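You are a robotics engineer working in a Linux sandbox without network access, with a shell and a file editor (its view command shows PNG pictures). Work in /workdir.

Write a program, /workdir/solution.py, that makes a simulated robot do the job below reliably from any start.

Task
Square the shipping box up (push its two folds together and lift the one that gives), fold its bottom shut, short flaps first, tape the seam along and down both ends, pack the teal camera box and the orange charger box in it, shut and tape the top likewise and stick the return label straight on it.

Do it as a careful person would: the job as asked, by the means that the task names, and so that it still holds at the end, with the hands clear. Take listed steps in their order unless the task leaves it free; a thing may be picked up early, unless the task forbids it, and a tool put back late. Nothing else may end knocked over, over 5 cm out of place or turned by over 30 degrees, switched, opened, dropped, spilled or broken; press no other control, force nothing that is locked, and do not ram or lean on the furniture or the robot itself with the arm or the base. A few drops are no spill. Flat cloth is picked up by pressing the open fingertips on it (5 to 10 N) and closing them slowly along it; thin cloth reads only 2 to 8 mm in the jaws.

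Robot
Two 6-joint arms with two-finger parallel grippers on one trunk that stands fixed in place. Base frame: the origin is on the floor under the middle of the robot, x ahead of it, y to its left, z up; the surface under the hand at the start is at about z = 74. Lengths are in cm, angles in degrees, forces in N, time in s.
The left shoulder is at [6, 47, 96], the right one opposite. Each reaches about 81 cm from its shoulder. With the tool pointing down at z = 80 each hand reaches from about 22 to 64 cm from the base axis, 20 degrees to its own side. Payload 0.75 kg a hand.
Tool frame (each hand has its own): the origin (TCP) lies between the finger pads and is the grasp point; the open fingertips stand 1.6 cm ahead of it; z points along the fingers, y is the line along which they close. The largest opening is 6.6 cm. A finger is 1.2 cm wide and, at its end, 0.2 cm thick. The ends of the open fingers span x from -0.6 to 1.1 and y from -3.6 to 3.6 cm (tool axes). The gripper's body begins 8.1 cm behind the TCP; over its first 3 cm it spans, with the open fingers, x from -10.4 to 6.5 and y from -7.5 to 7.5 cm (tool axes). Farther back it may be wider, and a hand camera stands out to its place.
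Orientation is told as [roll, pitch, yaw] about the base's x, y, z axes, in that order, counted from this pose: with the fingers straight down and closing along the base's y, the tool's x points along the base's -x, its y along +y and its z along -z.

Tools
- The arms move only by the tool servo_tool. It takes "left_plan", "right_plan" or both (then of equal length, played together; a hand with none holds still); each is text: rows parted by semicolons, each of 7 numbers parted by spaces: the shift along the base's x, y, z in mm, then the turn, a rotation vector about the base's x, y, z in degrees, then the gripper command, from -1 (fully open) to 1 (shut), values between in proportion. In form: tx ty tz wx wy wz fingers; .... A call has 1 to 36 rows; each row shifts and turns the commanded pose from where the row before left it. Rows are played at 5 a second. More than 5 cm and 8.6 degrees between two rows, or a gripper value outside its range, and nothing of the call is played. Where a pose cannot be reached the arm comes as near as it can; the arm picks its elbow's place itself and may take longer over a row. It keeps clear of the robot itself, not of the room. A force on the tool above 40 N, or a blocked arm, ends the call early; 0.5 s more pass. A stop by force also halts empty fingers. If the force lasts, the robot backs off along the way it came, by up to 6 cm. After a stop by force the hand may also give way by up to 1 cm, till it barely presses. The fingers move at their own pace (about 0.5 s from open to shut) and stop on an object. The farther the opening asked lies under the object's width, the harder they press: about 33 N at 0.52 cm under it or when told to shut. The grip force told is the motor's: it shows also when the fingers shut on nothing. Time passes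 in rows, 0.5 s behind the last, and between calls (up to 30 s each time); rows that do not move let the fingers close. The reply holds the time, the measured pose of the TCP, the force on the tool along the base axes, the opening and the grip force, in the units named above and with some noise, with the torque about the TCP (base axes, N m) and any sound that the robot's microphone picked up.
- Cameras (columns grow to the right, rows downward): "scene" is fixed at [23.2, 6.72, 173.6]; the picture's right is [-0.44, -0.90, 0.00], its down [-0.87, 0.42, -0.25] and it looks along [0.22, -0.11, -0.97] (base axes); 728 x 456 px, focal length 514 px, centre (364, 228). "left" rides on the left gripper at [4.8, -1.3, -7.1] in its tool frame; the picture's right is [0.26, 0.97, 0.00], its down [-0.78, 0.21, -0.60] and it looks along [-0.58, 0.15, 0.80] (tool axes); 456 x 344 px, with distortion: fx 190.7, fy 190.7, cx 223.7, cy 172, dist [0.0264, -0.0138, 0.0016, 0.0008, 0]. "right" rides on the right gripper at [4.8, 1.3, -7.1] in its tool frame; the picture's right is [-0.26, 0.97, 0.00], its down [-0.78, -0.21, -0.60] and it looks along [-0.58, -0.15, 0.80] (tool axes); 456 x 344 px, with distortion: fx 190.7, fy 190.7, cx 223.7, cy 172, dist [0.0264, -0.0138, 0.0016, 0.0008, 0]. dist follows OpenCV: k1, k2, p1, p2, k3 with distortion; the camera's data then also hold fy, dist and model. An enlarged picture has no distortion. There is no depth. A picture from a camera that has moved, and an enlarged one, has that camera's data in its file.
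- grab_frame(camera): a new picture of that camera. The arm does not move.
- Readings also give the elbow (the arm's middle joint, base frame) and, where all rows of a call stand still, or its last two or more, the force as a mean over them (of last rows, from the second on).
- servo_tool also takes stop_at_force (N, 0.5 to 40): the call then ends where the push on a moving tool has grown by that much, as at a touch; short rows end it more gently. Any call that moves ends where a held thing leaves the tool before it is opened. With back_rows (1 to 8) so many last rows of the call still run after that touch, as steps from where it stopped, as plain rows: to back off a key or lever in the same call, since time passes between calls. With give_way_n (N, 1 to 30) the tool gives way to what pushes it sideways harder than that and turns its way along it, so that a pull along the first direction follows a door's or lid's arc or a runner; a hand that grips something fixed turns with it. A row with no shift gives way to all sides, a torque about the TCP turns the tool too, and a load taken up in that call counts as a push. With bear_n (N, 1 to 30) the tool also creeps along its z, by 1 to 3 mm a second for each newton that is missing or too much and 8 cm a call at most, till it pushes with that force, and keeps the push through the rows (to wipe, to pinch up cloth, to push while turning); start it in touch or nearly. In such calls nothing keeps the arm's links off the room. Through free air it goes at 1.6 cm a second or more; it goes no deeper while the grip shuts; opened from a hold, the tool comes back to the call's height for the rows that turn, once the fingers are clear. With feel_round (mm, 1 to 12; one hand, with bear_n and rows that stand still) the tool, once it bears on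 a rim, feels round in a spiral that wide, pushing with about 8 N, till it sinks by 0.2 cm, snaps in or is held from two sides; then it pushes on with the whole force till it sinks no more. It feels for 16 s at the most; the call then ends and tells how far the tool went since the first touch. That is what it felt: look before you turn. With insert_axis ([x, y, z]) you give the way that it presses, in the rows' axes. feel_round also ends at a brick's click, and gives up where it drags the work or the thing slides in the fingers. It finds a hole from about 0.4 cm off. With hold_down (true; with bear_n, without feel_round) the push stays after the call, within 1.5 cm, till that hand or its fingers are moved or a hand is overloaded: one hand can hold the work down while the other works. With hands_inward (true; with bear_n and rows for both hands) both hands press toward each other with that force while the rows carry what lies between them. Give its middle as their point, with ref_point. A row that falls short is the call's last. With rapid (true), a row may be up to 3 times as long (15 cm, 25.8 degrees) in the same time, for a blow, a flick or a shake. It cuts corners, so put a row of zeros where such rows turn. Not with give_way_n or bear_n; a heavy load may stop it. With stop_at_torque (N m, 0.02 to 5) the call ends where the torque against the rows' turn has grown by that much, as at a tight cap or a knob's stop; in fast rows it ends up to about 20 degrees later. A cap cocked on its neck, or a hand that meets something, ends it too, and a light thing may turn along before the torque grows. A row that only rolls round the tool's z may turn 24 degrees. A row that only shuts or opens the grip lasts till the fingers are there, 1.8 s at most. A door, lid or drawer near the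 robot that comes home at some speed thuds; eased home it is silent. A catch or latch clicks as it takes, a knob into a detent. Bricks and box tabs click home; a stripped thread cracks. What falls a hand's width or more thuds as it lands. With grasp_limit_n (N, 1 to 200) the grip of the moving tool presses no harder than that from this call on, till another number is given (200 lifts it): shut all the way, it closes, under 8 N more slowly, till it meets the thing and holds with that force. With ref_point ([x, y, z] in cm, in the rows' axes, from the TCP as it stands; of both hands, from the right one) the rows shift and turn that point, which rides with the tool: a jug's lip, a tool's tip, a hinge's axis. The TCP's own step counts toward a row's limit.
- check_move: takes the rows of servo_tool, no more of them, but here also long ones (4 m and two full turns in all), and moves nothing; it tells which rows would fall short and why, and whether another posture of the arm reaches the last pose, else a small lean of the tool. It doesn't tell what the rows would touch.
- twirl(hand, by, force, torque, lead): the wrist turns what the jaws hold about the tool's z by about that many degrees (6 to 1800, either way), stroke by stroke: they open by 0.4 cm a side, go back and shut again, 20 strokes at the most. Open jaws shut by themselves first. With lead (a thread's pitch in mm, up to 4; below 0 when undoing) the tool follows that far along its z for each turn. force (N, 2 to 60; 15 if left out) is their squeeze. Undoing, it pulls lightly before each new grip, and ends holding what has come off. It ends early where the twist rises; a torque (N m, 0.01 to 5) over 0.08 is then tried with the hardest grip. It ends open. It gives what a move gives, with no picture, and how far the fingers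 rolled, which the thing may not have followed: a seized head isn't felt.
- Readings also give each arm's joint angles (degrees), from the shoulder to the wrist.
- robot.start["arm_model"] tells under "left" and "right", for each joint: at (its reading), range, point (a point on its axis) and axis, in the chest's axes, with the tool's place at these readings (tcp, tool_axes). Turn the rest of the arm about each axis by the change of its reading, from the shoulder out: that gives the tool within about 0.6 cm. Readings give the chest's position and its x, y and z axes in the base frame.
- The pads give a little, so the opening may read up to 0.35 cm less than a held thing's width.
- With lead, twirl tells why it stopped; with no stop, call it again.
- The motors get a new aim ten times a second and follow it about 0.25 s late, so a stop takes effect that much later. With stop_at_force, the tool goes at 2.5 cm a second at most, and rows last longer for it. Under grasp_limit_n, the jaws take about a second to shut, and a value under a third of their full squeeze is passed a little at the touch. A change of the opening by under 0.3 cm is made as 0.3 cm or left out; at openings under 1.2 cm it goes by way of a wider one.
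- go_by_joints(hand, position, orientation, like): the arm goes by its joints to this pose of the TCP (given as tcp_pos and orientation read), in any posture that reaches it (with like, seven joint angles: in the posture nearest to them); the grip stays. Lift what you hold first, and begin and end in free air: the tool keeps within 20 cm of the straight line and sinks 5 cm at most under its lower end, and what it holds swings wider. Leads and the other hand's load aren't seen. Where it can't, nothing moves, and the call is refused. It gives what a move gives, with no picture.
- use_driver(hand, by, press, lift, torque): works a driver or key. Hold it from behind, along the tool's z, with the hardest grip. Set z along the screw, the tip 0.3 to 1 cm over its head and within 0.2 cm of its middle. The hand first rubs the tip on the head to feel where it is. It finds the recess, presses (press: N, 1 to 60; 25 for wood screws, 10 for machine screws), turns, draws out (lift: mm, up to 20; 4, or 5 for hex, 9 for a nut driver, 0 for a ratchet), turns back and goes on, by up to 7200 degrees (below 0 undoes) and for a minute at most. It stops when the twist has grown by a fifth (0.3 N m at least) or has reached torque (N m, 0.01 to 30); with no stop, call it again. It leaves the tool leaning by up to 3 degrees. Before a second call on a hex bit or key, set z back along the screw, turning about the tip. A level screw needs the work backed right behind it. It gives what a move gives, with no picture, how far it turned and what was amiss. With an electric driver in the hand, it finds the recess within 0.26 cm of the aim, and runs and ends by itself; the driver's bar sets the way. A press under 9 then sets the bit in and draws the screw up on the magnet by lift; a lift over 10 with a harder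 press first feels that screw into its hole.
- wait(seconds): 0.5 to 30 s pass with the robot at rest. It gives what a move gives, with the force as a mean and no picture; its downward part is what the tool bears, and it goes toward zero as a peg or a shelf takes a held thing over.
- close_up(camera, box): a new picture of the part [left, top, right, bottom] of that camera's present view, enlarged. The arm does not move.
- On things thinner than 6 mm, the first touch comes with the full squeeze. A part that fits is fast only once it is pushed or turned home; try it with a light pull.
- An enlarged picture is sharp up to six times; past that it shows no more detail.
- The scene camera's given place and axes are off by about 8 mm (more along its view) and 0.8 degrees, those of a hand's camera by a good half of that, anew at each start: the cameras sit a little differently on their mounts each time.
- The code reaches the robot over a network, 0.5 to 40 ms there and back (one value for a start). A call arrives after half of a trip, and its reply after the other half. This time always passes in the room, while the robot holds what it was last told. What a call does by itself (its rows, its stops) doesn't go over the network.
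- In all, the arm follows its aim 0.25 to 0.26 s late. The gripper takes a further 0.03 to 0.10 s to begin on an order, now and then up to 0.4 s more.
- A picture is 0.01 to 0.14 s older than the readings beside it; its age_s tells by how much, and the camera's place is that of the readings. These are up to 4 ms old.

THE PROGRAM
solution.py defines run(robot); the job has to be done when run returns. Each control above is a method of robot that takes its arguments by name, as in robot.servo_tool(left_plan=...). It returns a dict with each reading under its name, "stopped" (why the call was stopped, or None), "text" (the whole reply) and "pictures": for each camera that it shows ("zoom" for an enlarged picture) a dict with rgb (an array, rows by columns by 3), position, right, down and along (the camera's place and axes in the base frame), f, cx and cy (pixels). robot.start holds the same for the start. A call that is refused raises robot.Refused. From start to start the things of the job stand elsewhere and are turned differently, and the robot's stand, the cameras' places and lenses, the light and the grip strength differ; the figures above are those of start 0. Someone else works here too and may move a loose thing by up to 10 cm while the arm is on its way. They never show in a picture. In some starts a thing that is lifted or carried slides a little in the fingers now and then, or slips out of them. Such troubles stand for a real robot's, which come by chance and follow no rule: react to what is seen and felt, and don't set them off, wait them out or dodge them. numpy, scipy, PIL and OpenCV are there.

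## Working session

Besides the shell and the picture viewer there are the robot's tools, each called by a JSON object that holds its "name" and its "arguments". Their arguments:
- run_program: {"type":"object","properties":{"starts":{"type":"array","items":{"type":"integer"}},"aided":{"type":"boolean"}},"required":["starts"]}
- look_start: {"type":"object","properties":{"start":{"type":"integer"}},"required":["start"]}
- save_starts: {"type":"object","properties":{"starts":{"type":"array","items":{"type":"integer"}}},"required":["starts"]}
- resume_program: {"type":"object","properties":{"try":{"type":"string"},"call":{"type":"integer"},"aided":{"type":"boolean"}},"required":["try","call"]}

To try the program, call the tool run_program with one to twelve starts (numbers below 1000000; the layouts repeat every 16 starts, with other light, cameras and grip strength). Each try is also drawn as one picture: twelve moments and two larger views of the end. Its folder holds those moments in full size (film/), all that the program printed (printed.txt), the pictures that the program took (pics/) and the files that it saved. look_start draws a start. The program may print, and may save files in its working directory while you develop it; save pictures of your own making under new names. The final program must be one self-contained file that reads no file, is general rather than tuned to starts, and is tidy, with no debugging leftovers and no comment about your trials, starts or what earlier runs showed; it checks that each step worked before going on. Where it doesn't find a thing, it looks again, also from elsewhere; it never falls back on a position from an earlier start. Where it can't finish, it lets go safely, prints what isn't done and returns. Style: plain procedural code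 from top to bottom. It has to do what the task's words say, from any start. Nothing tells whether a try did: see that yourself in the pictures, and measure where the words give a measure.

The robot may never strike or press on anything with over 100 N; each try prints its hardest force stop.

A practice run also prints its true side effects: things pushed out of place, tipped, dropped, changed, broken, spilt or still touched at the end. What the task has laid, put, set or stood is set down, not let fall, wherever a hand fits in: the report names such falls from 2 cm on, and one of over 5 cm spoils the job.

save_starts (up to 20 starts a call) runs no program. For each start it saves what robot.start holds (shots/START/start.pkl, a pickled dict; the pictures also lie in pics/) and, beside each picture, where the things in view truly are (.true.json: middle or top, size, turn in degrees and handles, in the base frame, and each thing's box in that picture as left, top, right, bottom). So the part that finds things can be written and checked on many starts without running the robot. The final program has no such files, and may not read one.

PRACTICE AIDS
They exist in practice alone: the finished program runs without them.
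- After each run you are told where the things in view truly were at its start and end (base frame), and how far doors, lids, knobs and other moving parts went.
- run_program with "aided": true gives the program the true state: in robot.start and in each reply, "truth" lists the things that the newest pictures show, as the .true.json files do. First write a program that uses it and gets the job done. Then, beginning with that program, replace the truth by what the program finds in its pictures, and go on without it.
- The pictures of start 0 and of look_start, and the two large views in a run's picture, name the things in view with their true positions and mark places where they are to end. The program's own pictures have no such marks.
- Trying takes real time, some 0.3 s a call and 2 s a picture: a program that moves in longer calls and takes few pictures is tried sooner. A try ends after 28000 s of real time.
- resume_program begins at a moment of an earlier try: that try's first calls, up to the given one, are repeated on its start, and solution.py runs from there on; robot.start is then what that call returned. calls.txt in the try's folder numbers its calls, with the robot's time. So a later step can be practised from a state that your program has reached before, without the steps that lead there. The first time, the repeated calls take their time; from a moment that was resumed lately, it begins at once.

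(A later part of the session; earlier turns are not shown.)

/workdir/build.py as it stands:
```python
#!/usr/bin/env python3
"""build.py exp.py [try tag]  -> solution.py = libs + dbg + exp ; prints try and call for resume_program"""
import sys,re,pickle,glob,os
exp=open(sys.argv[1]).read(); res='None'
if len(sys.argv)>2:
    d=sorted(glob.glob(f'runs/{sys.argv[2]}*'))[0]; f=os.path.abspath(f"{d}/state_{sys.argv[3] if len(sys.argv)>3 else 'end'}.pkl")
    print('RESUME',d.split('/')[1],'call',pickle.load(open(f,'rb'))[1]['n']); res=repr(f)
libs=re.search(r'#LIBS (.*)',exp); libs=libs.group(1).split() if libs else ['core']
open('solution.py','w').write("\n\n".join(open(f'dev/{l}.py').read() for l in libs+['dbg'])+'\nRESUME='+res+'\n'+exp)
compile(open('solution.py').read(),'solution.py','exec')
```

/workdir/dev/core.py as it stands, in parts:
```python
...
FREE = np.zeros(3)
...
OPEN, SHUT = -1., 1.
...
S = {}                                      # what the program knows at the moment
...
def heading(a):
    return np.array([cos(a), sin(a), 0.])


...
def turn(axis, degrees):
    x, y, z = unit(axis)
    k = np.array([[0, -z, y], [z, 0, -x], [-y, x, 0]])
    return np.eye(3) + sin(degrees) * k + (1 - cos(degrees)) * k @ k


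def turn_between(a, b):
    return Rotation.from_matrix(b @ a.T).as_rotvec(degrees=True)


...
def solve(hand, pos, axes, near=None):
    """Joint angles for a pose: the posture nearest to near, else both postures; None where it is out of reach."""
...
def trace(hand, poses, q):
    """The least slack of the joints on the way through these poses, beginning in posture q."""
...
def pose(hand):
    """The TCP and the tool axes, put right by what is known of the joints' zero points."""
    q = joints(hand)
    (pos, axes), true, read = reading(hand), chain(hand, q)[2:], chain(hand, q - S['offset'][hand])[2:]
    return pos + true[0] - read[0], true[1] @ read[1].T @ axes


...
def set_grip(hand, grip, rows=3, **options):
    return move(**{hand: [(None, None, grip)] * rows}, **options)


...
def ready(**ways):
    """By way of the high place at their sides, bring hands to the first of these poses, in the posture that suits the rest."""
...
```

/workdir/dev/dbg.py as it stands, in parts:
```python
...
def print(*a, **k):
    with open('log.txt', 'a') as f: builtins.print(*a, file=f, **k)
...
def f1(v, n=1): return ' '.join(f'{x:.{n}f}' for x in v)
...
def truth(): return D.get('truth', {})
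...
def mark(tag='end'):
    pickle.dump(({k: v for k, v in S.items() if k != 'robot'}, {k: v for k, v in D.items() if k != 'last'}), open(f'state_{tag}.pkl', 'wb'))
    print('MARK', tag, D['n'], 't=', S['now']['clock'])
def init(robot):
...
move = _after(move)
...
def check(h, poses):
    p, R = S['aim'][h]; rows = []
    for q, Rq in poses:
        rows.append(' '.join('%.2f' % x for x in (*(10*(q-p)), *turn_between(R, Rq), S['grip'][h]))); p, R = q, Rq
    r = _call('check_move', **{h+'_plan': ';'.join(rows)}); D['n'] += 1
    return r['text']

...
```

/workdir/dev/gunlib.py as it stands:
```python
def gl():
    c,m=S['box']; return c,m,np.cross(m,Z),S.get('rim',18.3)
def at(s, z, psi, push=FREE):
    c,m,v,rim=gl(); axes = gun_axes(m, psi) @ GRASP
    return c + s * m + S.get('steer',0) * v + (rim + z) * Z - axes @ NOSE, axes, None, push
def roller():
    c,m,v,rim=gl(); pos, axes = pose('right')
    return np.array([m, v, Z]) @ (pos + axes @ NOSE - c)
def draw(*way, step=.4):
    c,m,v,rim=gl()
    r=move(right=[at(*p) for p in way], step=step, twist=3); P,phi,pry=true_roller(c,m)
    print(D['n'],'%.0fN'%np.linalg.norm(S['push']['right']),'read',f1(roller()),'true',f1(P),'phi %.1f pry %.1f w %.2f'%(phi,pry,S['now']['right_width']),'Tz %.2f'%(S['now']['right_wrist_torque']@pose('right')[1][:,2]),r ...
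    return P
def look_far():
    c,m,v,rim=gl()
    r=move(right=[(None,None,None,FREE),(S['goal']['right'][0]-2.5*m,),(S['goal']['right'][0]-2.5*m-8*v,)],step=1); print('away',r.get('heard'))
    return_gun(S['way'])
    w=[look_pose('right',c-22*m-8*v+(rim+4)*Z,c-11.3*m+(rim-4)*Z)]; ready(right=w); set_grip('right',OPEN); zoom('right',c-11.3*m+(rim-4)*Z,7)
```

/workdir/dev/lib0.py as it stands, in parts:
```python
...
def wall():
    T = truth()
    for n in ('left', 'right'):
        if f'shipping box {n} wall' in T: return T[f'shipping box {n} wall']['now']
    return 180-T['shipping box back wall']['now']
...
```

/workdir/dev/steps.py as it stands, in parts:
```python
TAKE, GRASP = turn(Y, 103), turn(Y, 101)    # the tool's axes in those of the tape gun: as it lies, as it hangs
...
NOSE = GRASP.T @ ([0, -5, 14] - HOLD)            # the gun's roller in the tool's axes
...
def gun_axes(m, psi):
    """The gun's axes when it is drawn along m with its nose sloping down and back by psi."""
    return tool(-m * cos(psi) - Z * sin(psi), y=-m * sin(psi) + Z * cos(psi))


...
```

{"name": "resume_program", "arguments": {"try": "080_start3", "call": 232, "aided": true}}

```text
start 3: the program ran to its end; ended at 423 s after 41 calls; force stops 0; side effects: parcel back bottom is still touched; tape gun is still touched; picture: runs/081_start3/film.png
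truly, at the start (base frame, cm): shipping box middle [41.5, 0.0, 74.2], turned -70.0 degrees; teal camera box middle [47.2, 26.9, 76.1], turned -158.0 degrees; shipping box inside top [37.3, -1.5, 82.3], turned -70.0 degrees; orange charger box middle [33.0, 24.6, 75.7], turned 14.0 degrees; return label middle [61.4, 30.5, 81.5], turned -112.0 degrees; shipping box left bottom flap middle [32.3, -0.1, 74.8], turned to 0.0 degrees (shut 90.0, open 0.0); shipping box front bottom flap middle [32.9, -3.1, 74.2], turned to 0.0 degrees (shut 90.0, open 0.0); shipping box left wall middle [40.5, 2.8, 74.8], turned to 2.0 degrees (shut 90.0, open 0.0); shipping box back bottom flap middle [38.3, -18.2, 75.1], turned to 0.0 degrees (shut 90.0, open 0.0); shipping box back wall middle [46.9, -15.1, 75.1], turned to 178.0 degrees (shut 90.0, open 0.0); shipping box left top flap middle [48.7, 5.8, 74.8], turned to 0.0 degrees (shut 90.0, open 0.0); shipping box front top flap middle [50.1, 3.0, 74.2], turned to 0.0 degrees (shut 90.0, open 0.0); shipping box back top flap middle [55.5, -12.0, 75.1], turned to 0.0 degrees (shut 90.0, open 0.0); label feeder middle [63.8, 29.5, 77.7], turned -112.0 degrees
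truly, at the end (base frame, cm): shipping box middle [41.8, -17.7, 87.1], turned -11.0 degrees; teal camera box middle [47.1, 27.0, 76.1], turned -159.0 degrees; shipping box inside top [43.4, -9.7, 91.6], turned -11.0 degrees; orange charger box middle [33.0, 24.6, 75.7], turned 14.0 degrees; return label middle [61.4, 30.5, 81.5], turned -112.0 degrees; shipping box left bottom flap middle [36.2, -8.2, 91.5], turned to 95.0 degrees (shut 90.0, open 0.0); shipping box back bottom flap middle [43.8, -5.6, 92.2], turned to 90.5 degrees (shut 90.0, open 0.0); shipping box back wall middle [44.5, -1.6, 87.1], turned to 88.4 degrees (shut 90.0, open 0.0); red tape gun middle [23.8, -20.3, 111.2], turned 2.0 degrees; shipping box left wall middle [32.2, -7.5, 87.1], turned to 91.6 degrees (shut 90.0, open 0.0); shipping box front bottom flap middle [42.6, -13.8, 92.2], turned to 90.4 degrees (shut 90.0, open 0.0); shipping box right bottom flap middle [50.1, -11.2, 91.6], turned to 92.7 degrees (shut 90.0, open 0.0); shipping box back top flap middle [44.5, -1.9, 78.0], turned to 4.6 degrees (shut 90.0, open 0.0); shipping box left top flap middle [32.2, -7.5, 78.4], turned to 0.0 degrees (shut 90.0, open 0.0); shipping box leaflet middle [77.7, -13.2, 87.3], turned -90.0 degrees; label feeder middle [63.8, 29.5, 77.7], turned -112.0 degrees
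truly, parts that move: shipping box left bottom flap turns from 90 (shut) to 0 (open) degrees: 0 at the start, 0 to 95 on the way, 95 at the end; shipping box front bottom flap turns from 90 (shut) to 0 (open) degrees: 0 at the start, 0 to 90.6 on the way, 90.4 at the end; shipping box left wall turns from 90 (shut) to 0 (open) degrees: 2 at the start, 2 to 91.7 on the way, 91.6 at the end; shipping box back bottom flap turns from 90 (shut) to 0 (open) degrees: 0 at the start, 0 to 90.5 on the way, 90.5 at the end; shipping box back wall turns from 90 (shut) to 0 (open) degrees: 178 at the start, 88.3 to 178 on the way, 88.4 at the end; shipping box left top flap turns from 90 (shut) to 0 (open) degrees: 0 at the start, 0 to 0 on the way, 0 at the end; shipping box front top flap turns from 90 (shut) to 0 (open) degrees: 0 at the start, 0 to 8.9 on the way, 3.1 at the end; shipping box back top flap turns from 90 (shut) to 0 (open) degrees: 0 at the start, -0.2 to 4.6 on the way, 4.6 at the end
```

```bash
cd /workdir && ./l 081 170; ./m 081 2 1 'p*_z*'
```

```text
== 081_start3
234 7N read 9.8 -0.6 19.6 true 8.5 0.2 19.7 phi -100.4 pry 1.2 w 2.18 Tz -0.51 
236 7N read 10.2 -0.7 19.5 true 8.9 0.0 19.7 phi -100.7 pry 1.4 w 2.18 Tz -0.66 
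238 7N read 10.9 -0.7 19.6 true 9.6 0.0 19.7 phi -100.7 pry 1.2 w 2.18 Tz -0.58 rip
240 7N read 11.5 -0.8 19.6 true 10.1 0.0 19.8 phi -100.8 pry 1.7 w 2.18 Tz -0.57 
242 7N read 12.1 -0.7 19.6 true 10.7 0.2 19.8 phi -100.2 pry 1.7 w 2.18 Tz -0.60 
244 7N read 14.1 -0.8 18.1 true 13.3 0.1 17.4 phi -100.4 pry -1.1 w 2.19 Tz 0.26 
246 3N read 13.1 -0.1 18.2 true 12.7 0.5 17.0 phi -101.1 pry -2.9 w 2.21 Tz 0.72 
MARK wall 246 t= 404.2
248 4N read 12.9 -0.2 18.1 true 12.7 0.6 16.5 phi -100.7 pry -4.1 w 2.23 Tz 0.77 
250 6N read 12.6 -0.2 18.1 true 12.6 0.4 16.2 phi -101.2 pry -5.1 w 2.25 Tz 0.89 
252 7N read 12.4 -0.3 18.1 true 12.6 0.4 15.9 phi -101.0 pry -6.0 w 2.28 Tz 0.93 
254 8N read 12.2 -0.4 18.2 true 12.7 0.2 15.7 phi -101.3 pry -7.2 w 2.31 Tz 0.79 
256 9N read 11.9 -0.5 18.3 true 12.9 0.3 15.2 phi -100.6 pry -9.2 w 2.35 Tz 0.86 rip
258 9N read 11.9 -0.4 17.6 true 12.6 0.4 14.7 phi -100.7 pry -8.4 w 2.35 Tz 0.93 
260 9N read 11.7 -0.6 16.9 true 12.6 0.2 13.8 phi -100.8 pry -9.0 w 2.36 Tz 0.94 rip
262 9N read 11.8 -0.6 16.1 true 12.7 0.1 12.9 phi -101.1 pry -9.3 w 2.36 Tz 0.87 
264 9N read 11.7 -0.6 15.2 true 12.6 0.2 12.0 phi -100.9 pry -9.0 w 2.36 Tz 0.97 
MARK down 264 t= 412.4
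266 9N read 11.2 -0.4 15.2 true 12.6 0.5 12.0 phi -100.1 pry -9.9 w 2.40 Tz 0.89 
268 9N read 10.9 -0.5 15.4 true 12.6 0.3 12.1 phi -100.6 pry -10.4 w 2.40 Tz 0.82 
[269] >> heard: snap
270 9N read 10.7 -0.7 15.5 true 12.7 0.5 12.3 phi -99.8 pry -10.8 w 2.41 Tz 0.78 snap
```

View /workdir/pics/m.png

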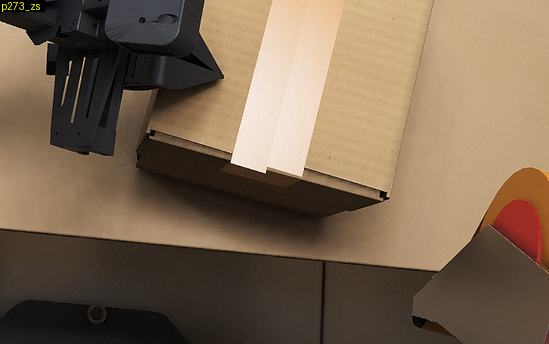

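```bash
cd /workdir && cat > dev/e41.py <<'E'
#LIBS core stub steps
def exp(robot):
    init(robot); move(left=[(None,None,SHUT)]*5,right=[(None,None,SHUT)]*5)
    print(START,S['now']['left_grasp_force'],S['now']['right_grasp_force'])
    if START==3:
        m=heading(168); v=np.cross(m,Z)
        def at(c,s,z,psi):
            axes=gun_axes(m,psi)@GRASP; return c+s*m+z*Z-axes@NOSE, axes
        c=np.array([41,-10,74.]); ready(right=[at(c,0,22,60),at(c,12.65,22,20),at(c,12.65,9,20)])
        for cx in (38,41,45):
          c=np.array([cx,-10,74.])
          for psi in (26,20,14):
            way=[at(c,0,22,60),at(c,12.65,22,psi)]+[at(c,12.65,z,psi) for z in (12,10,8,6,4,2)]
            print(cx,psi,round(trace('right',way[:4],S['joints']['right'])),f1(solve('right',*way[3],S['joints']['right']),0),check('right',way)[:330].replace('\n',' | '))
E
python3 build.py dev/e41.py
```

```text
(no output)
```

{"name": "run_program", "arguments": {"starts": [3,0,1,4,6,7], "aided": true}}

```text
start 3: the program ran to its end; ended at 16 s after 15 calls; force stops 0; side effects: none; picture: runs/082_start3/film.png
truly, at the start (base frame, cm): shipping box middle [41.5, 0.0, 74.2], turned -70.0 degrees; teal camera box middle [47.2, 26.9, 76.1], turned -158.0 degrees; shipping box inside top [37.3, -1.5, 82.3], turned -70.0 degrees; orange charger box middle [33.0, 24.6, 75.7], turned 14.0 degrees; return label middle [61.4, 30.5, 81.5], turned -112.0 degrees; shipping box left bottom flap middle [32.3, -0.1, 74.8], turned to 0.0 degrees (shut 90.0, open 0.0); shipping box front bottom flap middle [32.9, -3.1, 74.2], turned to 0.0 degrees (shut 90.0, open 0.0); shipping box left wall middle [40.5, 2.8, 74.8], turned to 2.0 degrees (shut 90.0, open 0.0);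 shipping box back bottom flap middle [38.3, -18.2, 75.1], turned to 0.0 degrees (shut 90.0, open 0.0); shipping box back wall middle [46.9, -15.1, 75.1], turned to 178.0 degrees (shut 90.0, open 0.0); shipping box left top flap middle [48.7, 5.8, 74.8], turned to 0.0 degrees (shut 90.0, open 0.0); shipping box front top flap middle [50.1, 3.0, 74.2], turned to 0.0 degrees (shut 90.0, open 0.0); shipping box back top flap middle [55.5, -12.0, 75.1], turned to 0.0 degrees (shut 90.0, open 0.0); label feeder middle [63.8, 29.5, 77.7], turned -112.0 degrees
truly, at the end (base frame, cm): shipping box middle [41.5, 0.0, 74.2], turned -70.0 degrees; teal camera box middle [47.2, 26.9, 76.1], turned -158.0 degrees; shipping box inside top [37.3, -1.5, 82.3], turned -70.0 degrees; orange charger box middle [33.0, 24.6, 75.7], turned 14.0 degrees; return label middle [61.4, 30.5, 81.5], turned -112.0 degrees; shipping box left wall middle [40.5, 2.8, 74.8], turned to 2.0 degrees (shut 90.0, open 0.0); shipping box left top flap middle [48.7, 5.8, 74.8], turned to 0.0 degrees (shut 90.0, open 0.0); shipping box left bottom flap middle [32.3, -0.1, 74.8], turned to 0.0 degrees (shut 90.0, open 0.0); shipping box front top flap middle [50.1, 3.0, 74.2], turned to 0.0 degrees (shut 90.0, open 0.0); label feeder middle [63.8, 29.5, 77.7], turned -112.0 degrees; shipping box front bottom flap middle [32.9, -3.1, 74.2], turned to 0.0 degrees (shut 90.0, open 0.0); shipping box back bottom flap middle [38.3, -18.2, 75.1], turned to 0.0 degrees (shut 90.0, open 0.0); shipping box back wall middle [46.9, -15.1, 75.1], turned to 178.0 degrees (shut 90.0, open 0.0)
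truly, parts that move: shipping box left bottom flap turns from 90 (shut) to 0 (open) degrees: 0 at the start, 0 to 0 on the way, 0 at the end; shipping box front bottom flap turns from 90 (shut) to 0 (open) degrees: 0 at the start, 0 to 0 on the way, 0 at the end; shipping box left wall turns from 90 (shut) to 0 (open) degrees: 2 at the start, 2 to 2 on the way, 2 at the end; shipping box back bottom flap turns from 90 (shut) to 0 (open) degrees: 0 at the start, 0 to 0 on the way, 0 at the end; shipping box back wall turns from 90 (shut) to 0 (open) degrees: 178 at the start, 178 to 178 on the way, 178 at the end; shipping box left top flap turns from 90 (shut) to 0 (open) degrees: 0 at the start, 0 to 0 on the way, 0 at the end; shipping box front top flap turns from 90 (shut) to 0 (open) degrees: 0 at the start, 0 to 0 on the way, 0 at the end; shipping box back top flap turns from 90 (shut) to 0 (open) degrees: 0 at the start, 0 to 0 on the way, 0 at the end

start 0: the program ran to its end; ended at 2 s after 1 calls; force stops 0; side effects: none; picture: runs/082_start0/film.png
truly, at the start (base frame, cm): shipping box middle [41.5, -11.5, 74.2], turned -90.0 degrees; teal camera box middle [43.1, 11.0, 76.1], turned -116.0 degrees; shipping box inside top [37.0, -11.5, 82.3], turned -90.0 degrees; orange charger box middle [31.7, 22.7, 75.7], turned 161.0 degrees; return label middle [53.9, 17.5, 81.5], turned -90.0 degrees; shipping box left bottom flap middle [32.8, -8.5, 74.8], turned to 0.0 degrees (shut 90.0, open 0.0); shipping box front bottom flap middle [32.4, -11.5, 74.2], turned to 0.0 degrees (shut 90.0, open 0.0); shipping box left wall middle [41.5, -8.5, 74.8], turned to 2.0 degrees (shut 90.0, open 0.0); shipping box back bottom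 flap middle [32.4, -27.5, 75.1], turned to 0.0 degrees (shut 90.0, open 0.0); label feeder middle [56.5, 17.5, 77.7], turned -90.0 degrees; shipping box back wall middle [41.5, -27.5, 75.1], turned to 178.0 degrees (shut 90.0, open 0.0); shipping box left top flap middle [50.2, -8.5, 74.8], turned to 0.0 degrees (shut 90.0, open 0.0); shipping box front top flap middle [50.6, -11.5, 74.2], turned to 0.0 degrees (shut 90.0, open 0.0); shipping box back top flap middle [50.6, -27.5, 75.1], turned to 0.0 degrees (shut 90.0, open 0.0)
truly, at the end (base frame, cm): shipping box middle [41.5, -11.5, 74.2], turned -90.0 degrees; teal camera box middle [43.1, 11.0, 76.1], turned -116.0 degrees; shipping box inside top [37.0, -11.5, 82.3], turned -90.0 degrees; orange charger box middle [31.7, 22.7, 75.7], turned 161.0 degrees; return label middle [53.9, 17.5, 81.5], turned -90.0 degrees; shipping box left bottom flap middle [32.8, -8.5, 74.8], turned to 0.0 degrees (shut 90.0, open 0.0); shipping box front bottom flap middle [32.4, -11.5, 74.2], turned to 0.0 degrees (shut 90.0, open 0.0); shipping box left wall middle [41.5, -8.5, 74.8], turned to 2.0 degrees (shut 90.0, open 0.0); shipping box back bottom flap middle [32.4, -27.5, 75.1], turned to 0.0 degrees (shut 90.0, open 0.0); label feeder middle [56.5, 17.5, 77.7], turned -90.0 degrees; shipping box back wall middle [41.5, -27.5, 75.1], turned to 178.0 degrees (shut 90.0, open 0.0); shipping box left top flap middle [50.2, -8.5, 74.8], turned to 0.0 degrees (shut 90.0, open 0.0); shipping box front top flap middle [50.6, -11.5, 74.2], turned to 0.0 degrees (shut 90.0, open 0.0); shipping box back top flap middle [50.6, -27.5, 75.1], turned to 0.0 degrees (shut 90.0, open 0.0)
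truly, parts that move: shipping box left bottom flap turns from 90 (shut) to 0 (open) degrees: 0 at the start, 0 to 0 on the way, 0 at the end; shipping box front bottom flap turns from 90 (shut) to 0 (open) degrees: 0 at the start, 0 to 0 on the way, 0 at the end; shipping box left wall turns from 90 (shut) to 0 (open) degrees: 2 at the start, 2 to 2 on the way, 2 at the end; shipping box back bottom flap turns from 90 (shut) to 0 (open) degrees: 0 at the start, 0 to 0 on the way, 0 at the end; shipping box back wall turns from 90 (shut) to 0 (open) degrees: 178 at the start, 178 to 178 on the way, 178 at the end; shipping box left top flap turns from 90 (shut) to 0 (open) degrees: 0 at the start, 0 to 0 on the way, 0 at the end; shipping box front top flap turns from 90 (shut) to 0 (open) degrees: 0 at the start, 0 to 0 on the way, 0 at the end; shipping box back top flap turns from 90 (shut) to 0 (open) degrees: 0 at the start, 0 to 0 on the way, 0 at the end

start 1: the program ran to its end; ended at 2 s after 1 calls; force stops 0; side effects: none; picture: runs/082_start1/film.png
truly, at the start (base frame, cm): teal camera box middle [51.5, 8.2, 76.1], turned -76.0 degrees; shipping box inside top [49.1, -13.5, 82.3], turned -111.0 degrees; orange charger box middle [40.6, 10.9, 75.7], turned 138.0 degrees; return label middle [65.1, 12.1, 81.5], turned -85.0 degrees; shipping box back bottom flap middle [39.0, -26.8, 75.1], turned to 0.0 degrees (shut 90.0, open 0.0); shipping box front bottom flap middle [44.7, -11.9, 74.2], turned to 0.0 degrees (shut 90.0, open 0.0); shipping box left bottom flap middle [46.1, -9.2, 74.8], turned to 0.0 degrees (shut 90.0, open 0.0); shipping box back wall middle [47.6, -30.1, 75.1], turned to 178.0 degrees (shut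 90.0, open 0.0); shipping box left wall middle [54.3, -12.3, 74.8], turned to 2.0 degrees (shut 90.0, open 0.0); shipping box back top flap middle [56.1, -33.3, 75.1], turned to 0.0 degrees (shut 90.0, open 0.0); shipping box front top flap middle [61.8, -18.4, 74.2], turned to 0.0 degrees (shut 90.0, open 0.0); shipping box left top flap middle [62.5, -15.4, 74.8], turned to 0.0 degrees (shut 90.0, open 0.0); label feeder middle [67.7, 12.3, 77.7], turned -85.0 degrees; red tape gun middle [53.0, -53.4, 76.9], turned 11.0 degrees
truly, at the end (base frame, cm): teal camera box middle [51.5, 8.2, 76.1], turned -76.0 degrees; shipping box inside top [49.1, -13.5, 82.3], turned -111.0 degrees; orange charger box middle [40.6, 10.9, 75.7], turned 138.0 degrees; return label middle [65.1, 12.1, 81.5], turned -85.0 degrees; shipping box back bottom flap middle [39.0, -26.8, 75.1], turned to 0.0 degrees (shut 90.0, open 0.0); shipping box front bottom flap middle [44.7, -11.9, 74.2], turned to 0.0 degrees (shut 90.0, open 0.0); shipping box left bottom flap middle [46.1, -9.2, 74.8], turned to 0.0 degrees (shut 90.0, open 0.0); shipping box back wall middle [47.6, -30.1, 75.1], turned to 178.0 degrees (shut 90.0, open 0.0); shipping box left wall middle [54.3, -12.3, 74.8], turned to 2.0 degrees (shut 90.0, open 0.0); shipping box back top flap middle [56.1, -33.3, 75.1], turned to 0.0 degrees (shut 90.0, open 0.0); shipping box front top flap middle [61.8, -18.4, 74.2], turned to 0.0 degrees (shut 90.0, open 0.0); shipping box left top flap middle [62.5, -15.4, 74.8], turned to 0.0 degrees (shut 90.0, open 0.0); label feeder middle [67.7, 12.3, 77.7], turned -85.0 degrees; red tape gun middle [53.0, -53.4, 76.9], turned 11.0 degrees
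truly, parts that move: shipping box back bottom flap turns from 90 (shut) to 0 (open) degrees: 0 at the start, 0 to 0 on the way, 0 at the end; shipping box front bottom flap turns from 90 (shut) to 0 (open) degrees: 0 at the start, 0 to 0 on the way, 0 at the end; shipping box left bottom flap turns from 90 (shut) to 0 (open) degrees: 0 at the start, 0 to 0 on the way, 0 at the end; shipping box back wall turns from 90 (shut) to 0 (open) degrees: 178 at the start, 178 to 178 on the way, 178 at the end; shipping box left wall turns from 90 (shut) to 0 (open) degrees: 2 at the start, 2 to 2 on the way, 2 at the end; shipping box back top flap turns from 90 (shut) to 0 (open) degrees: 0 at the start, 0 to 0 on the way, 0 at the end; shipping box front top flap turns from 90 (shut) to 0 (open) degrees: 0 at the start, 0 to 0 on the way, 0 at the end; shipping box left top flap turns from 90 (shut) to 0 (open) degrees: 0 at the start, 0 to 0 on the way, 0 at the end

start 4: the program ran to its end; ended at 2 s after 1 calls; force stops 0; side effects: none; picture: runs/082_start4/film.png
truly, at the start (base frame, cm): shipping box middle [43.7, -8.9, 74.2], turned -76.0 degrees; teal camera box middle [43.5, 23.1, 76.1], turned -25.0 degrees; shipping box inside top [39.4, -10.0, 82.3], turned -76.0 degrees; orange charger box middle [36.5, 12.0, 75.7], turned 94.0 degrees; return label middle [58.2, 16.6, 81.5], turned -87.0 degrees; shipping box left bottom flap middle [34.5, -8.1, 74.8], turned to 0.0 degrees (shut 90.0, open 0.0); label feeder middle [60.8, 16.7, 77.7], turned -87.0 degrees; shipping box front bottom flap middle [34.8, -11.1, 74.2], turned to 0.0 degrees (shut 90.0, open 0.0); shipping box left wall middle [43.0, -6.0, 74.8], turned to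 2.0 degrees (shut 90.0, open 0.0); shipping box left top flap middle [51.5, -3.9, 74.8], turned to 0.0 degrees (shut 90.0, open 0.0); shipping box back bottom flap middle [38.7, -26.7, 75.1], turned to 0.0 degrees (shut 90.0, open 0.0); shipping box front top flap middle [52.6, -6.8, 74.2], turned to 0.0 degrees (shut 90.0, open 0.0); shipping box back wall middle [47.5, -24.5, 75.1], turned to 178.0 degrees (shut 90.0, open 0.0); shipping box back top flap middle [56.4, -22.3, 75.1], turned to 0.0 degrees (shut 90.0, open 0.0)
truly, at the end (base frame, cm): shipping box middle [43.7, -8.9, 74.2], turned -76.0 degrees; teal camera box middle [43.5, 23.1, 76.1], turned -25.0 degrees; shipping box inside top [39.4, -10.0, 82.3], turned -76.0 degrees; orange charger box middle [36.5, 12.0, 75.7], turned 94.0 degrees; return label middle [58.2, 16.6, 81.5], turned -87.0 degrees; label feeder middle [60.8, 16.7, 77.7], turned -87.0 degrees; shipping box left bottom flap middle [34.5, -8.1, 74.8], turned to 0.0 degrees (shut 90.0, open 0.0); shipping box front bottom flap middle [34.8, -11.1, 74.2], turned to 0.0 degrees (shut 90.0, open 0.0); shipping box left wall middle [43.0, -6.0, 74.8], turned to 2.0 degrees (shut 90.0, open 0.0); shipping box left top flap middle [51.5, -3.9, 74.8], turned to 0.0 degrees (shut 90.0, open 0.0); shipping box back bottom flap middle [38.7, -26.7, 75.1], turned to 0.0 degrees (shut 90.0, open 0.0); shipping box front top flap middle [52.6, -6.8, 74.2], turned to 0.0 degrees (shut 90.0, open 0.0); shipping box back wall middle [47.5, -24.5, 75.1], turned to 178.0 degrees (shut 90.0, open 0.0); shipping box back top flap middle [56.4, -22.3, 75.1], turned to 0.0 degrees (shut 90.0, open 0.0)
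truly, parts that move: shipping box left bottom flap turns from 90 (shut) to 0 (open) degrees: 0 at the start, 0 to 0 on the way, 0 at the end; shipping box front bottom flap turns from 90 (shut) to 0 (open) degrees: 0 at the start, 0 to 0 on the way, 0 at the end; shipping box left wall turns from 90 (shut) to 0 (open) degrees: 2 at the start, 2 to 2 on the way, 2 at the end; shipping box left top flap turns from 90 (shut) to 0 (open) degrees: 0 at the start, 0 to 0 on the way, 0 at the end; shipping box back bottom flap turns from 90 (shut) to 0 (open) degrees: 0 at the start, 0 to 0 on the way, 0 at the end; shipping box front top flap turns from 90 (shut) to 0 (open) degrees: 0 at the start, 0 to 0 on the way, 0 at the end; shipping box back wall turns from 90 (shut) to 0 (open) degrees: 178 at the start, 178 to 178 on the way, 178 at the end; shipping box back top flap turns from 90 (shut) to 0 (open) degrees: 0 at the start, 0 to 0 on the way, 0 at the end

start 6: the program ran to its end; ended at 2 s after 1 calls; force stops 0; side effects: none; picture: runs/082_start6/film.png
truly, at the start (base frame, cm): teal camera box middle [42.5, 23.0, 76.1], turned -7.0 degrees; shipping box inside top [42.4, -8.5, 82.3], turned -110.0 degrees; orange charger box middle [34.0, 11.5, 75.7], turned 100.0 degrees; return label middle [57.9, 18.6, 81.5], turned -100.0 degrees; shipping box front bottom flap middle [38.0, -6.9, 74.2], turned to 0.0 degrees (shut 90.0, open 0.0); shipping box back bottom flap middle [32.6, -21.9, 75.1], turned to 0.0 degrees (shut 90.0, open 0.0); shipping box left bottom flap middle [39.4, -4.2, 74.8], turned to 0.0 degrees (shut 90.0, open 0.0); shipping box back wall middle [41.2, -25.0, 75.1], turned to 178.0 degrees (shut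 90.0, open 0.0); shipping box left wall middle [47.6, -7.1, 74.8], turned to 2.0 degrees (shut 90.0, open 0.0); shipping box front top flap middle [55.2, -13.1, 74.2], turned to 0.0 degrees (shut 90.0, open 0.0); shipping box back top flap middle [49.8, -28.1, 75.1], turned to 0.0 degrees (shut 90.0, open 0.0); shipping box left top flap middle [55.8, -10.1, 74.8], turned to 0.0 degrees (shut 90.0, open 0.0); shipping box leaflet middle [71.1, -15.5, 87.3], turned -99.0 degrees; label feeder middle [60.5, 18.1, 77.7], turned -100.0 degrees; red tape gun middle [43.8, -51.4, 76.9], turned -3.0 degrees
truly, at the end (base frame, cm): teal camera box middle [42.5, 23.0, 76.1], turned -7.0 degrees; shipping box inside top [42.4, -8.5, 82.3], turned -110.0 degrees; orange charger box middle [34.0, 11.5, 75.7], turned 100.0 degrees; return label middle [57.9, 18.6, 81.5], turned -100.0 degrees; shipping box front bottom flap middle [38.0, -6.9, 74.2], turned to 0.0 degrees (shut 90.0, open 0.0); shipping box back bottom flap middle [32.6, -21.9, 75.1], turned to 0.0 degrees (shut 90.0, open 0.0); shipping box left bottom flap middle [39.4, -4.2, 74.8], turned to 0.0 degrees (shut 90.0, open 0.0); shipping box back wall middle [41.2, -25.0, 75.1], turned to 178.0 degrees (shut 90.0, open 0.0); shipping box left wall middle [47.6, -7.1, 74.8], turned to 2.0 degrees (shut 90.0, open 0.0); shipping box front top flap middle [55.2, -13.1, 74.2], turned to 0.0 degrees (shut 90.0, open 0.0); shipping box back top flap middle [49.8, -28.1, 75.1], turned to 0.0 degrees (shut 90.0, open 0.0); shipping box left top flap middle [55.8, -10.1, 74.8], turned to 0.0 degrees (shut 90.0, open 0.0); shipping box leaflet middle [71.1, -15.5, 87.3], turned -99.0 degrees; label feeder middle [60.5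, 18.1, 77.7], turned -100.0 degrees; red tape gun middle [43.8, -51.4, 76.9], turned -3.0 degrees
truly, parts that move: shipping box front bottom flap turns from 90 (shut) to 0 (open) degrees: 0 at the start, 0 to 0 on the way, 0 at the end; shipping box back bottom flap turns from 90 (shut) to 0 (open) degrees: 0 at the start, 0 to 0 on the way, 0 at the end; shipping box left bottom flap turns from 90 (shut) to 0 (open) degrees: 0 at the start, 0 to 0 on the way, 0 at the end; shipping box back wall turns from 90 (shut) to 0 (open) degrees: 178 at the start, 178 to 178 on the way, 178 at the end; shipping box left wall turns from 90 (shut) to 0 (open) degrees: 2 at the start, 2 to 2 on the way, 2 at the end; shipping box front top flap turns from 90 (shut) to 0 (open) degrees: 0 at the start, 0 to 0 on the way, 0 at the end; shipping box back top flap turns from 90 (shut) to 0 (open) degrees: 0 at the start, 0 to 0 on the way, 0 at the end; shipping box left top flap turns from 90 (shut) to 0 (open) degrees: 0 at the start, 0 to 0 on the way, 0 at the end

start 7: the program ran to its end; ended at 2 s after 1 calls; force stops 0; side effects: none; picture: runs/082_start7/film.png
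truly, at the start (base frame, cm): teal camera box middle [46.8, 18.8, 76.1], turned -142.0 degrees; shipping box inside top [47.1, -15.0, 82.3], turned -86.0 degrees; orange charger box middle [34.4, 9.1, 75.7], turned -115.0 degrees; return label middle [61.4, 13.7, 81.5], turned -108.0 degrees; shipping box front bottom flap middle [42.4, -15.3, 74.2], turned to 0.0 degrees (shut 90.0, open 0.0); shipping box left bottom flap middle [42.6, -12.3, 74.8], turned to 0.0 degrees (shut 90.0, open 0.0); shipping box back bottom flap middle [43.7, -31.3, 75.1], turned to 0.0 degrees (shut 90.0, open 0.0); shipping box left wall middle [51.3, -11.6, 74.8], turned to 2.0 degrees (shut 90.0, open 0.0); shipping box back wall middle [52.8, -30.6, 75.1], turned to 178.0 degrees (shut 90.0, open 0.0); shipping box left top flap middle [60.0, -10.9, 74.8], turned to 0.0 degrees (shut 90.0, open 0.0); shipping box front top flap middle [60.6, -13.9, 74.2], turned to 0.0 degrees (shut 90.0, open 0.0); shipping box back top flap middle [61.9, -29.9, 75.1], turned to 0.0 degrees (shut 90.0, open 0.0); red tape gun middle [49.4, -52.8, 76.9], turned 5.0 degrees
truly, at the end (base frame, cm): teal camera box middle [46.8, 18.8, 76.1], turned -142.0 degrees; shipping box inside top [47.1, -15.0, 82.3], turned -86.0 degrees; orange charger box middle [34.4, 9.1, 75.7], turned -115.0 degrees; return label middle [61.4, 13.7, 81.5], turned -108.0 degrees; shipping box front bottom flap middle [42.4, -15.3, 74.2], turned to 0.0 degrees (shut 90.0, open 0.0); shipping box left bottom flap middle [42.6, -12.3, 74.8], turned to 0.0 degrees (shut 90.0, open 0.0); shipping box back bottom flap middle [43.7, -31.3, 75.1], turned to 0.0 degrees (shut 90.0, open 0.0); shipping box left wall middle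 [51.3, -11.6, 74.8], turned to 2.0 degrees (shut 90.0, open 0.0); shipping box back wall middle [52.8, -30.6, 75.1], turned to 178.0 degrees (shut 90.0, open 0.0); shipping box left top flap middle [60.0, -10.9, 74.8], turned to 0.0 degrees (shut 90.0, open 0.0); shipping box front top flap middle [60.6, -13.9, 74.2], turned to 0.0 degrees (shut 90.0, open 0.0); shipping box back top flap middle [61.9, -29.9, 75.1], turned to 0.0 degrees (shut 90.0, open 0.0); red tape gun middle [49.4, -52.8, 76.9], turned 5.0 degrees
truly, parts that move: shipping box front bottom flap turns from 90 (shut) to 0 (open) degrees: 0 at the start, 0 to 0 on the way, 0 at the end; shipping box left bottom flap turns from 90 (shut) to 0 (open) degrees: 0 at the start, 0 to 0 on the way, 0 at the end; shipping box back bottom flap turns from 90 (shut) to 0 (open) degrees: 0 at the start, 0 to 0 on the way, 0 at the end; shipping box left wall turns from 90 (shut) to 0 (open) degrees: 2 at the start, 2 to 2 on the way, 2 at the end; shipping box back wall turns from 90 (shut) to 0 (open) degrees: 178 at the start, 178 to 178 on the way, 178 at the end; shipping box left top flap turns from 90 (shut) to 0 (open) degrees: 0 at the start, 0 to 0 on the way, 0 at the end; shipping box front top flap turns from 90 (shut) to 0 (open) degrees: 0 at the start, 0 to 0 on the way, 0 at the end; shipping box back top flap turns from 90 (shut) to 0 (open) degrees: 0 at the start, 0 to 0 on the way, 0 at the end
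```

```bash
cd /workdir && ./l 08[2-9] 420 | grep -v ==
```

```text
0 26.2 25.6
1 24.9 25.0
3 23.4 23.3
38 26 -1 84 18 144 176 77 -63 right hand would fall short: row 7, 8 (row 7: the arm would meet the robot's body; short by 1.9 cm and 0.0 degrees; no clear posture reaches the last pose from here; it does with the tool turned by [-27.0, 0.0, 13.0] degrees about the base axes)
38 20 -3 86 21 144 178 79 -70 right hand would fall short: row 3, 4, 5, 6, 7, 8 (row 3: joint 4 at its end (1 is at the shoulder); short by 6.0 cm and 1.0 degrees; no clear posture reaches the last pose from here)
38 14 -5 88 25 143 180 81 -76 right hand would fall short: row 2, 3, 4, 5, 6, 7, 8 (row 2: joint 4 at its end (1 is at the shoulder); short by 1.1 cm and 2.0 degrees; no clear posture reaches the last pose from here)
41 26 6 77 18 143 169 76 -61 right hand would fall short: row 7, 8 (row 7: the arm would meet the robot's body; short by 2.0 cm and 0.0 degrees; no clear posture reaches the last pose from here; it does with the tool turned by [-27.0, 0.0, 13.0] degrees about the base axes)
41 20 4 79 22 143 171 78 -68 right hand would fall short: row 6, 7, 8 (row 6: the arm would meet the robot's body; short by 1.7 cm and 0.0 degrees; no clear posture reaches the last pose from here)
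41 14 2 81 25 142 173 80 -75 right hand would fall short: row 5, 6, 7, 8 (row 5: the arm would meet the robot's body; short by 1.5 cm and 0.0 degrees; no clear posture reaches the last pose from here)
45 26 15 68 19 141 160 76 -58 right hand would fall short: row 7, 8 (row 7: the arm would meet the robot's body; short by 2.0 cm and 0.0 degrees; no clear posture reaches the last pose from here; it does with the tool turned by [-27.0, 0.0, 13.0] degrees about the base axes)
45 20 13 71 22 141 162 78 -65 right hand would fall short: row 6, 7, 8 (row 6: the arm would meet the robot's body; short by 1.7 cm and 0.0 degrees; no clear posture reaches the last pose from here)
45 14 11 73 26 140 164 79 -72 right hand would fall short: row 5, 6, 7, 8 (row 5: the arm would meet the robot's body; short by 1.5 cm and 0.0 degrees; no clear posture reaches the last pose from here)
4 25.6 26.1
6 26.2 25.8
7 17.1 15.3
```

```bash
cd /workdir
python3 - <<'E'
s=open('/workdir/dev/gunlib.py').read()
s=s.replace("""def at(s, z, psi, push=FREE):""","""def at(s, z, psi, push=FREE, cant=0):""").replace("- axes @ NOSE, axes, None, push","- axes @ NOSE, axes@turn(Z,-cant), None, push")
s=s.replace("'%.0fN'%np.linalg.norm(S['push']['right']),","'%.0fN'%np.linalg.norm(S['push']['right']),'cant',way[-1][4] if len(way[-1])>4 else 0,").replace("r.get('heard') or '')\n    return P","'h',f1(pose('right')[1].T@(np.array(truth()['red tape gun']['handles'][0])-pose('right')[0])),r.get('heard') or '')\n    return P")
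open('/workdir/dev/gunlib.py','w').write(s)
E
cat > dev/e39.py <<'E'
#LIBS core stub steps gunlib
def exp(robot):
    init(robot); c,m,v,rim=gl(); S['steer']=-.3
    print(f1(turn_between(at(0,0,80)[1],at(0,0,80,FREE,10)[1])), f1(turn_between(at(0,0,80)[1],at(0,0,90)[1])))
    set_grip('right',SHUT,8,grasp_limit_n=19.5); print(S['now']['right_grasp_force']); mark('weak')
    draw((-14,-4.2,78)); draw((-13.2,-4.2,78),(-12.65,-4.2,78,4.5*m))
    for cant in range(4,33,4):
        draw((-12.65,-4.2,78,4.5*m,cant))
        if 'rip' in str(S['now'].get('heard')): break
    mark('caught'); cant+=3
    for z in (-5.5,-3.5,-1.5,.4): draw((-12.65,z,78,4.5*m,cant))
    draw((-12.65,.4,78,3*m,0))
    mark('corner')
E
python3 build.py dev/e39.py 080 beside
```

```text
RESUME 080_start3 call 197
```

{"name": "resume_program", "arguments": {"try": "080_start3", "call": 197, "aided": true}}

```text
start 3: the program ran to its end; ended at 377 s after 31 calls; force stops 0; side effects: parcel back bottom is still touched; parcel front bottom is still touched; tape gun is still touched; picture: runs/083_start3/film.png
truly, at the start (base frame, cm): shipping box middle [41.5, 0.0, 74.2], turned -70.0 degrees; teal camera box middle [47.2, 26.9, 76.1], turned -158.0 degrees; shipping box inside top [37.3, -1.5, 82.3], turned -70.0 degrees; orange charger box middle [33.0, 24.6, 75.7], turned 14.0 degrees; return label middle [61.4, 30.5, 81.5], turned -112.0 degrees; shipping box left bottom flap middle [32.3, -0.1, 74.8], turned to 0.0 degrees (shut 90.0, open 0.0); shipping box front bottom flap middle [32.9, -3.1, 74.2], turned to 0.0 degrees (shut 90.0, open 0.0); shipping box left wall middle [40.5, 2.8, 74.8], turned to 2.0 degrees (shut 90.0, open 0.0); shipping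 box back bottom flap middle [38.3, -18.2, 75.1], turned to 0.0 degrees (shut 90.0, open 0.0); shipping box back wall middle [46.9, -15.1, 75.1], turned to 178.0 degrees (shut 90.0, open 0.0); shipping box left top flap middle [48.7, 5.8, 74.8], turned to 0.0 degrees (shut 90.0, open 0.0); shipping box front top flap middle [50.1, 3.0, 74.2], turned to 0.0 degrees (shut 90.0, open 0.0); shipping box back top flap middle [55.5, -12.0, 75.1], turned to 0.0 degrees (shut 90.0, open 0.0); label feeder middle [63.8, 29.5, 77.7], turned -112.0 degrees
truly, at the end (base frame, cm): shipping box middle [41.7, -18.5, 87.1], turned -11.0 degrees; teal camera box middle [47.1, 27.0, 76.1], turned -159.0 degrees; shipping box inside top [43.3, -10.5, 91.6], turned -11.0 degrees; orange charger box middle [33.0, 24.6, 75.7], turned 14.0 degrees; return label middle [61.4, 30.5, 81.5], turned -112.0 degrees; shipping box left bottom flap middle [36.0, -9.0, 91.4], turned to 95.0 degrees (shut 90.0, open 0.0); shipping box back bottom flap middle [43.6, -6.4, 92.4], turned to 87.7 degrees (shut 90.0, open 0.0); shipping box front bottom flap middle [42.5, -14.6, 92.1], turned to 90.6 degrees (shut 90.0, open 0.0); shipping box left wall middle [32.1, -8.3, 87.1], turned to 91.7 degrees (shut 90.0, open 0.0); red tape gun middle [57.5, -12.7, 107.5], turned -7.0 degrees; shipping box back wall middle [44.4, -2.4, 87.1], turned to 88.3 degrees (shut 90.0, open 0.0); shipping box right bottom flap middle [50.0, -12.0, 91.2], turned to 98.2 degrees (shut 90.0, open 0.0); shipping box left top flap middle [32.1, -8.2, 78.4], turned to 0.0 degrees (shut 90.0, open 0.0); shipping box back top flap middle [44.4, -2.3, 78.0], turned to -0.2 degrees (shut 90.0, open 0.0); shipping box leaflet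 middle [77.7, -13.2, 87.3], turned -90.0 degrees
truly, parts that move: shipping box left bottom flap turns from 90 (shut) to 0 (open) degrees: 0 at the start, 0 to 95 on the way, 95 at the end; shipping box front bottom flap turns from 90 (shut) to 0 (open) degrees: 0 at the start, 0 to 90.6 on the way, 90.6 at the end; shipping box left wall turns from 90 (shut) to 0 (open) degrees: 2 at the start, 2 to 91.7 on the way, 91.7 at the end; shipping box back bottom flap turns from 90 (shut) to 0 (open) degrees: 0 at the start, 0 to 87.7 on the way, 87.7 at the end; shipping box back wall turns from 90 (shut) to 0 (open) degrees: 178 at the start, 88.3 to 178 on the way, 88.3 at the end; shipping box left top flap turns from 90 (shut) to 0 (open) degrees: 0 at the start, 0 to 0 on the way, 0 at the end; shipping box front top flap turns from 90 (shut) to 0 (open) degrees: 0 at the start, 0 to 8.9 on the way, 8.8 at the end; shipping box back top flap turns from 90 (shut) to 0 (open) degrees: 0 at the start, -0.2 to 0 on the way, -0.2 at the end
```

```bash
cd /workdir && ./l 083 170
```

```text
== 083_start3
-1.5 -9.7 -1.9 1.9 9.8 0.0
18.2
MARK weak 198 t= 356.6
200 0N cant 0 read -13.7 -0.6 14.0 true -14.1 -0.0 13.6 phi -100.9 pry -0.3 w 2.18 Tz 0.15 h 2.5 0.4 0.2 
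202 4N cant 0 read -11.8 -0.5 14.0 true -12.6 0.2 13.6 phi -100.6 pry 0.5 w 2.19 Tz -0.36 h 2.5 0.5 0.1 
204 4N cant 4 read -11.9 0.0 14.0 true -12.5 0.6 13.6 phi -100.6 pry 0.4 w 2.18 Tz 0.06 h 2.4 0.5 0.1 
206 4N cant 8 read -12.9 0.2 14.1 true -13.3 0.8 13.7 phi -100.8 pry -0.3 w 2.18 Tz 0.25 h 2.3 0.5 0.1 
208 4N cant 12 read -14.3 0.3 14.3 true -14.7 0.9 13.8 phi -100.6 pry -0.4 w 2.18 Tz 0.30 h 2.4 0.5 0.1 
210 4N cant 16 read -15.7 0.3 14.6 true -16.1 0.9 14.2 phi -100.4 pry -0.7 w 2.18 Tz 0.21 h 2.3 0.5 0.1 
212 4N cant 20 read -17.0 0.3 14.9 true -17.6 0.9 14.5 phi -100.6 pry 0.1 w 2.18 Tz 0.34 h 2.2 0.4 0.1 
214 4N cant 24 read -18.3 0.3 15.4 true -18.6 0.9 15.0 phi -100.6 pry -0.8 w 2.18 Tz 0.31 h 2.3 0.4 0.1 
216 4N cant 28 read -19.7 0.3 16.0 true -20.3 0.8 15.6 phi -100.7 pry -0.2 w 2.18 Tz 0.30 h 2.3 0.3 0.1 
218 4N cant 32 read -20.9 0.2 16.7 true -21.3 0.8 16.3 phi -100.6 pry -0.6 w 2.18 Tz 0.28 h 2.2 0.3 0.1 
MARK caught 218 t= 367.7
220 4N cant 35 read -22.1 0.2 17.4 true -22.5 0.8 16.9 phi -100.6 pry -0.8 w 2.18 Tz 0.32 h 2.2 0.3 0.1 
222 4N cant 35 read -22.3 0.2 18.0 true -22.6 0.8 17.5 phi -100.9 pry -1.0 w 2.18 Tz 0.31 h 2.2 0.2 0.1 
224 4N cant 35 read -22.3 0.1 20.1 true -22.7 0.7 19.7 phi -100.6 pry -0.6 w 2.18 Tz 0.30 h 2.2 0.2 0.1 
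226 4N cant 35 read -22.2 0.1 22.1 true -22.6 0.6 21.6 phi -100.8 pry -0.7 w 2.18 Tz 0.34 h 2.1 0.3 0.1 
228 3N cant 0 read -11.9 -0.2 19.3 true -12.2 0.6 18.8 phi -100.2 pry -0.5 w 2.18 Tz -0.12 h 2.4 0.5 0.1 
MARK corner 228 t= 376.9
```

```bash
cd /workdir && sed -i 's/axes@turn(Z,-cant)/axes@turn(Z,cant)/' dev/gunlib.py && cat > dev/e39.py <<'E'
#LIBS core stub steps gunlib
def rip(): return 'rip' in str(S['now'].get('heard'))
def exp(robot):
    init(robot); c,m,v,rim=gl(); S['steer']=-.3
    draw((-14,-4.2,78)); draw((-13.2,-4.2,78),(-12.65,-4.2,78,4.5*m))
    for cant in range(4,37,4):
        draw((-12.65,-4.2,78,4.5*m,cant))
        if rip(): break
    mark('caught'); cant+=3
    for z in (-5.5,-3.5,-1.5,.4): draw((-12.65,z,78,4.5*m,cant))
    draw((-12.65,.4,78,3*m,0))
    mark('corner')
E
python3 build.py dev/e39.py 083 weak
```

```text
RESUME 083_start3 call 198
```

{"name": "resume_program", "arguments": {"try": "083_start3", "call": 198, "aided": true}}

```text
start 3: the program ran to its end; ended at 374 s after 22 calls; force stops 0; side effects: parcel back bottom is still touched; parcel front bottom is still touched; tape gun is still touched; picture: runs/084_start3/film.png
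truly, at the start (base frame, cm): shipping box middle [41.5, 0.0, 74.2], turned -70.0 degrees; teal camera box middle [47.2, 26.9, 76.1], turned -158.0 degrees; shipping box inside top [37.3, -1.5, 82.3], turned -70.0 degrees; orange charger box middle [33.0, 24.6, 75.7], turned 14.0 degrees; return label middle [61.4, 30.5, 81.5], turned -112.0 degrees; shipping box left bottom flap middle [32.3, -0.1, 74.8], turned to 0.0 degrees (shut 90.0, open 0.0); shipping box front bottom flap middle [32.9, -3.1, 74.2], turned to 0.0 degrees (shut 90.0, open 0.0); shipping box left wall middle [40.5, 2.8, 74.8], turned to 2.0 degrees (shut 90.0, open 0.0); shipping box back bottom flap middle [38.3, -18.2, 75.1], turned to 0.0 degrees (shut 90.0, open 0.0); shipping box back wall middle [46.9, -15.1, 75.1], turned to 178.0 degrees (shut 90.0, open 0.0); shipping box left top flap middle [48.7, 5.8, 74.8], turned to 0.0 degrees (shut 90.0, open 0.0); shipping box front top flap middle [50.1, 3.0, 74.2], turned to 0.0 degrees (shut 90.0, open 0.0); shipping box back top flap middle [55.5, -12.0, 75.1], turned to 0.0 degrees (shut 90.0, open 0.0); label feeder middle [63.8, 29.5, 77.7], turned -112.0 degrees
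truly, at the end (base frame, cm): shipping box middle [41.6, -18.5, 87.1], turned -11.0 degrees; teal camera box middle [47.1, 27.0, 76.1], turned -159.0 degrees; shipping box inside top [43.2, -10.5, 91.6], turned -11.0 degrees; orange charger box middle [33.0, 24.6, 75.7], turned 14.0 degrees; return label middle [61.4, 30.5, 81.5], turned -112.0 degrees; shipping box left bottom flap middle [36.0, -9.0, 91.4], turned to 95.0 degrees (shut 90.0, open 0.0); shipping box back bottom flap middle [43.6, -6.4, 92.4], turned to 87.7 degrees (shut 90.0, open 0.0); shipping box front bottom flap middle [42.4, -14.6, 92.1], turned to 90.6 degrees (shut 90.0, open 0.0); shipping box left wall middle [32.0, -8.3, 87.1], turned to 91.7 degrees (shut 90.0, open 0.0); red tape gun middle [57.9, -12.7, 106.5], turned 4.0 degrees; shipping box back wall middle [44.4, -2.4, 87.1], turned to 88.3 degrees (shut 90.0, open 0.0); shipping box right bottom flap middle [50.0, -12.0, 91.2], turned to 98.2 degrees (shut 90.0, open 0.0); shipping box left top flap middle [32.0, -8.2, 78.4], turned to 0.0 degrees (shut 90.0, open 0.0); shipping box back top flap middle [44.4, -2.3, 78.0], turned to -0.2 degrees (shut 90.0, open 0.0); shipping box leaflet middle [77.7, -13.2, 87.3], turned -90.0 degrees
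truly, parts that move: shipping box left bottom flap turns from 90 (shut) to 0 (open) degrees: 0 at the start, 0 to 95 on the way, 95 at the end; shipping box front bottom flap turns from 90 (shut) to 0 (open) degrees: 0 at the start, 0 to 90.6 on the way, 90.6 at the end; shipping box left wall turns from 90 (shut) to 0 (open) degrees: 2 at the start, 2 to 91.7 on the way, 91.7 at the end; shipping box back bottom flap turns from 90 (shut) to 0 (open) degrees: 0 at the start, 0 to 87.7 on the way, 87.7 at the end; shipping box back wall turns from 90 (shut) to 0 (open) degrees: 178 at the start, 88.3 to 178 on the way, 88.3 at the end; shipping box left top flap turns from 90 (shut) to 0 (open) degrees: 0 at the start, 0 to 0 on the way, 0 at the end; shipping box front top flap turns from 90 (shut) to 0 (open) degrees: 0 at the start, 0 to 8.9 on the way, 8.8 at the end; shipping box back top flap turns from 90 (shut) to 0 (open) degrees: 0 at the start, -0.2 to 0 on the way, -0.2 at the end
```

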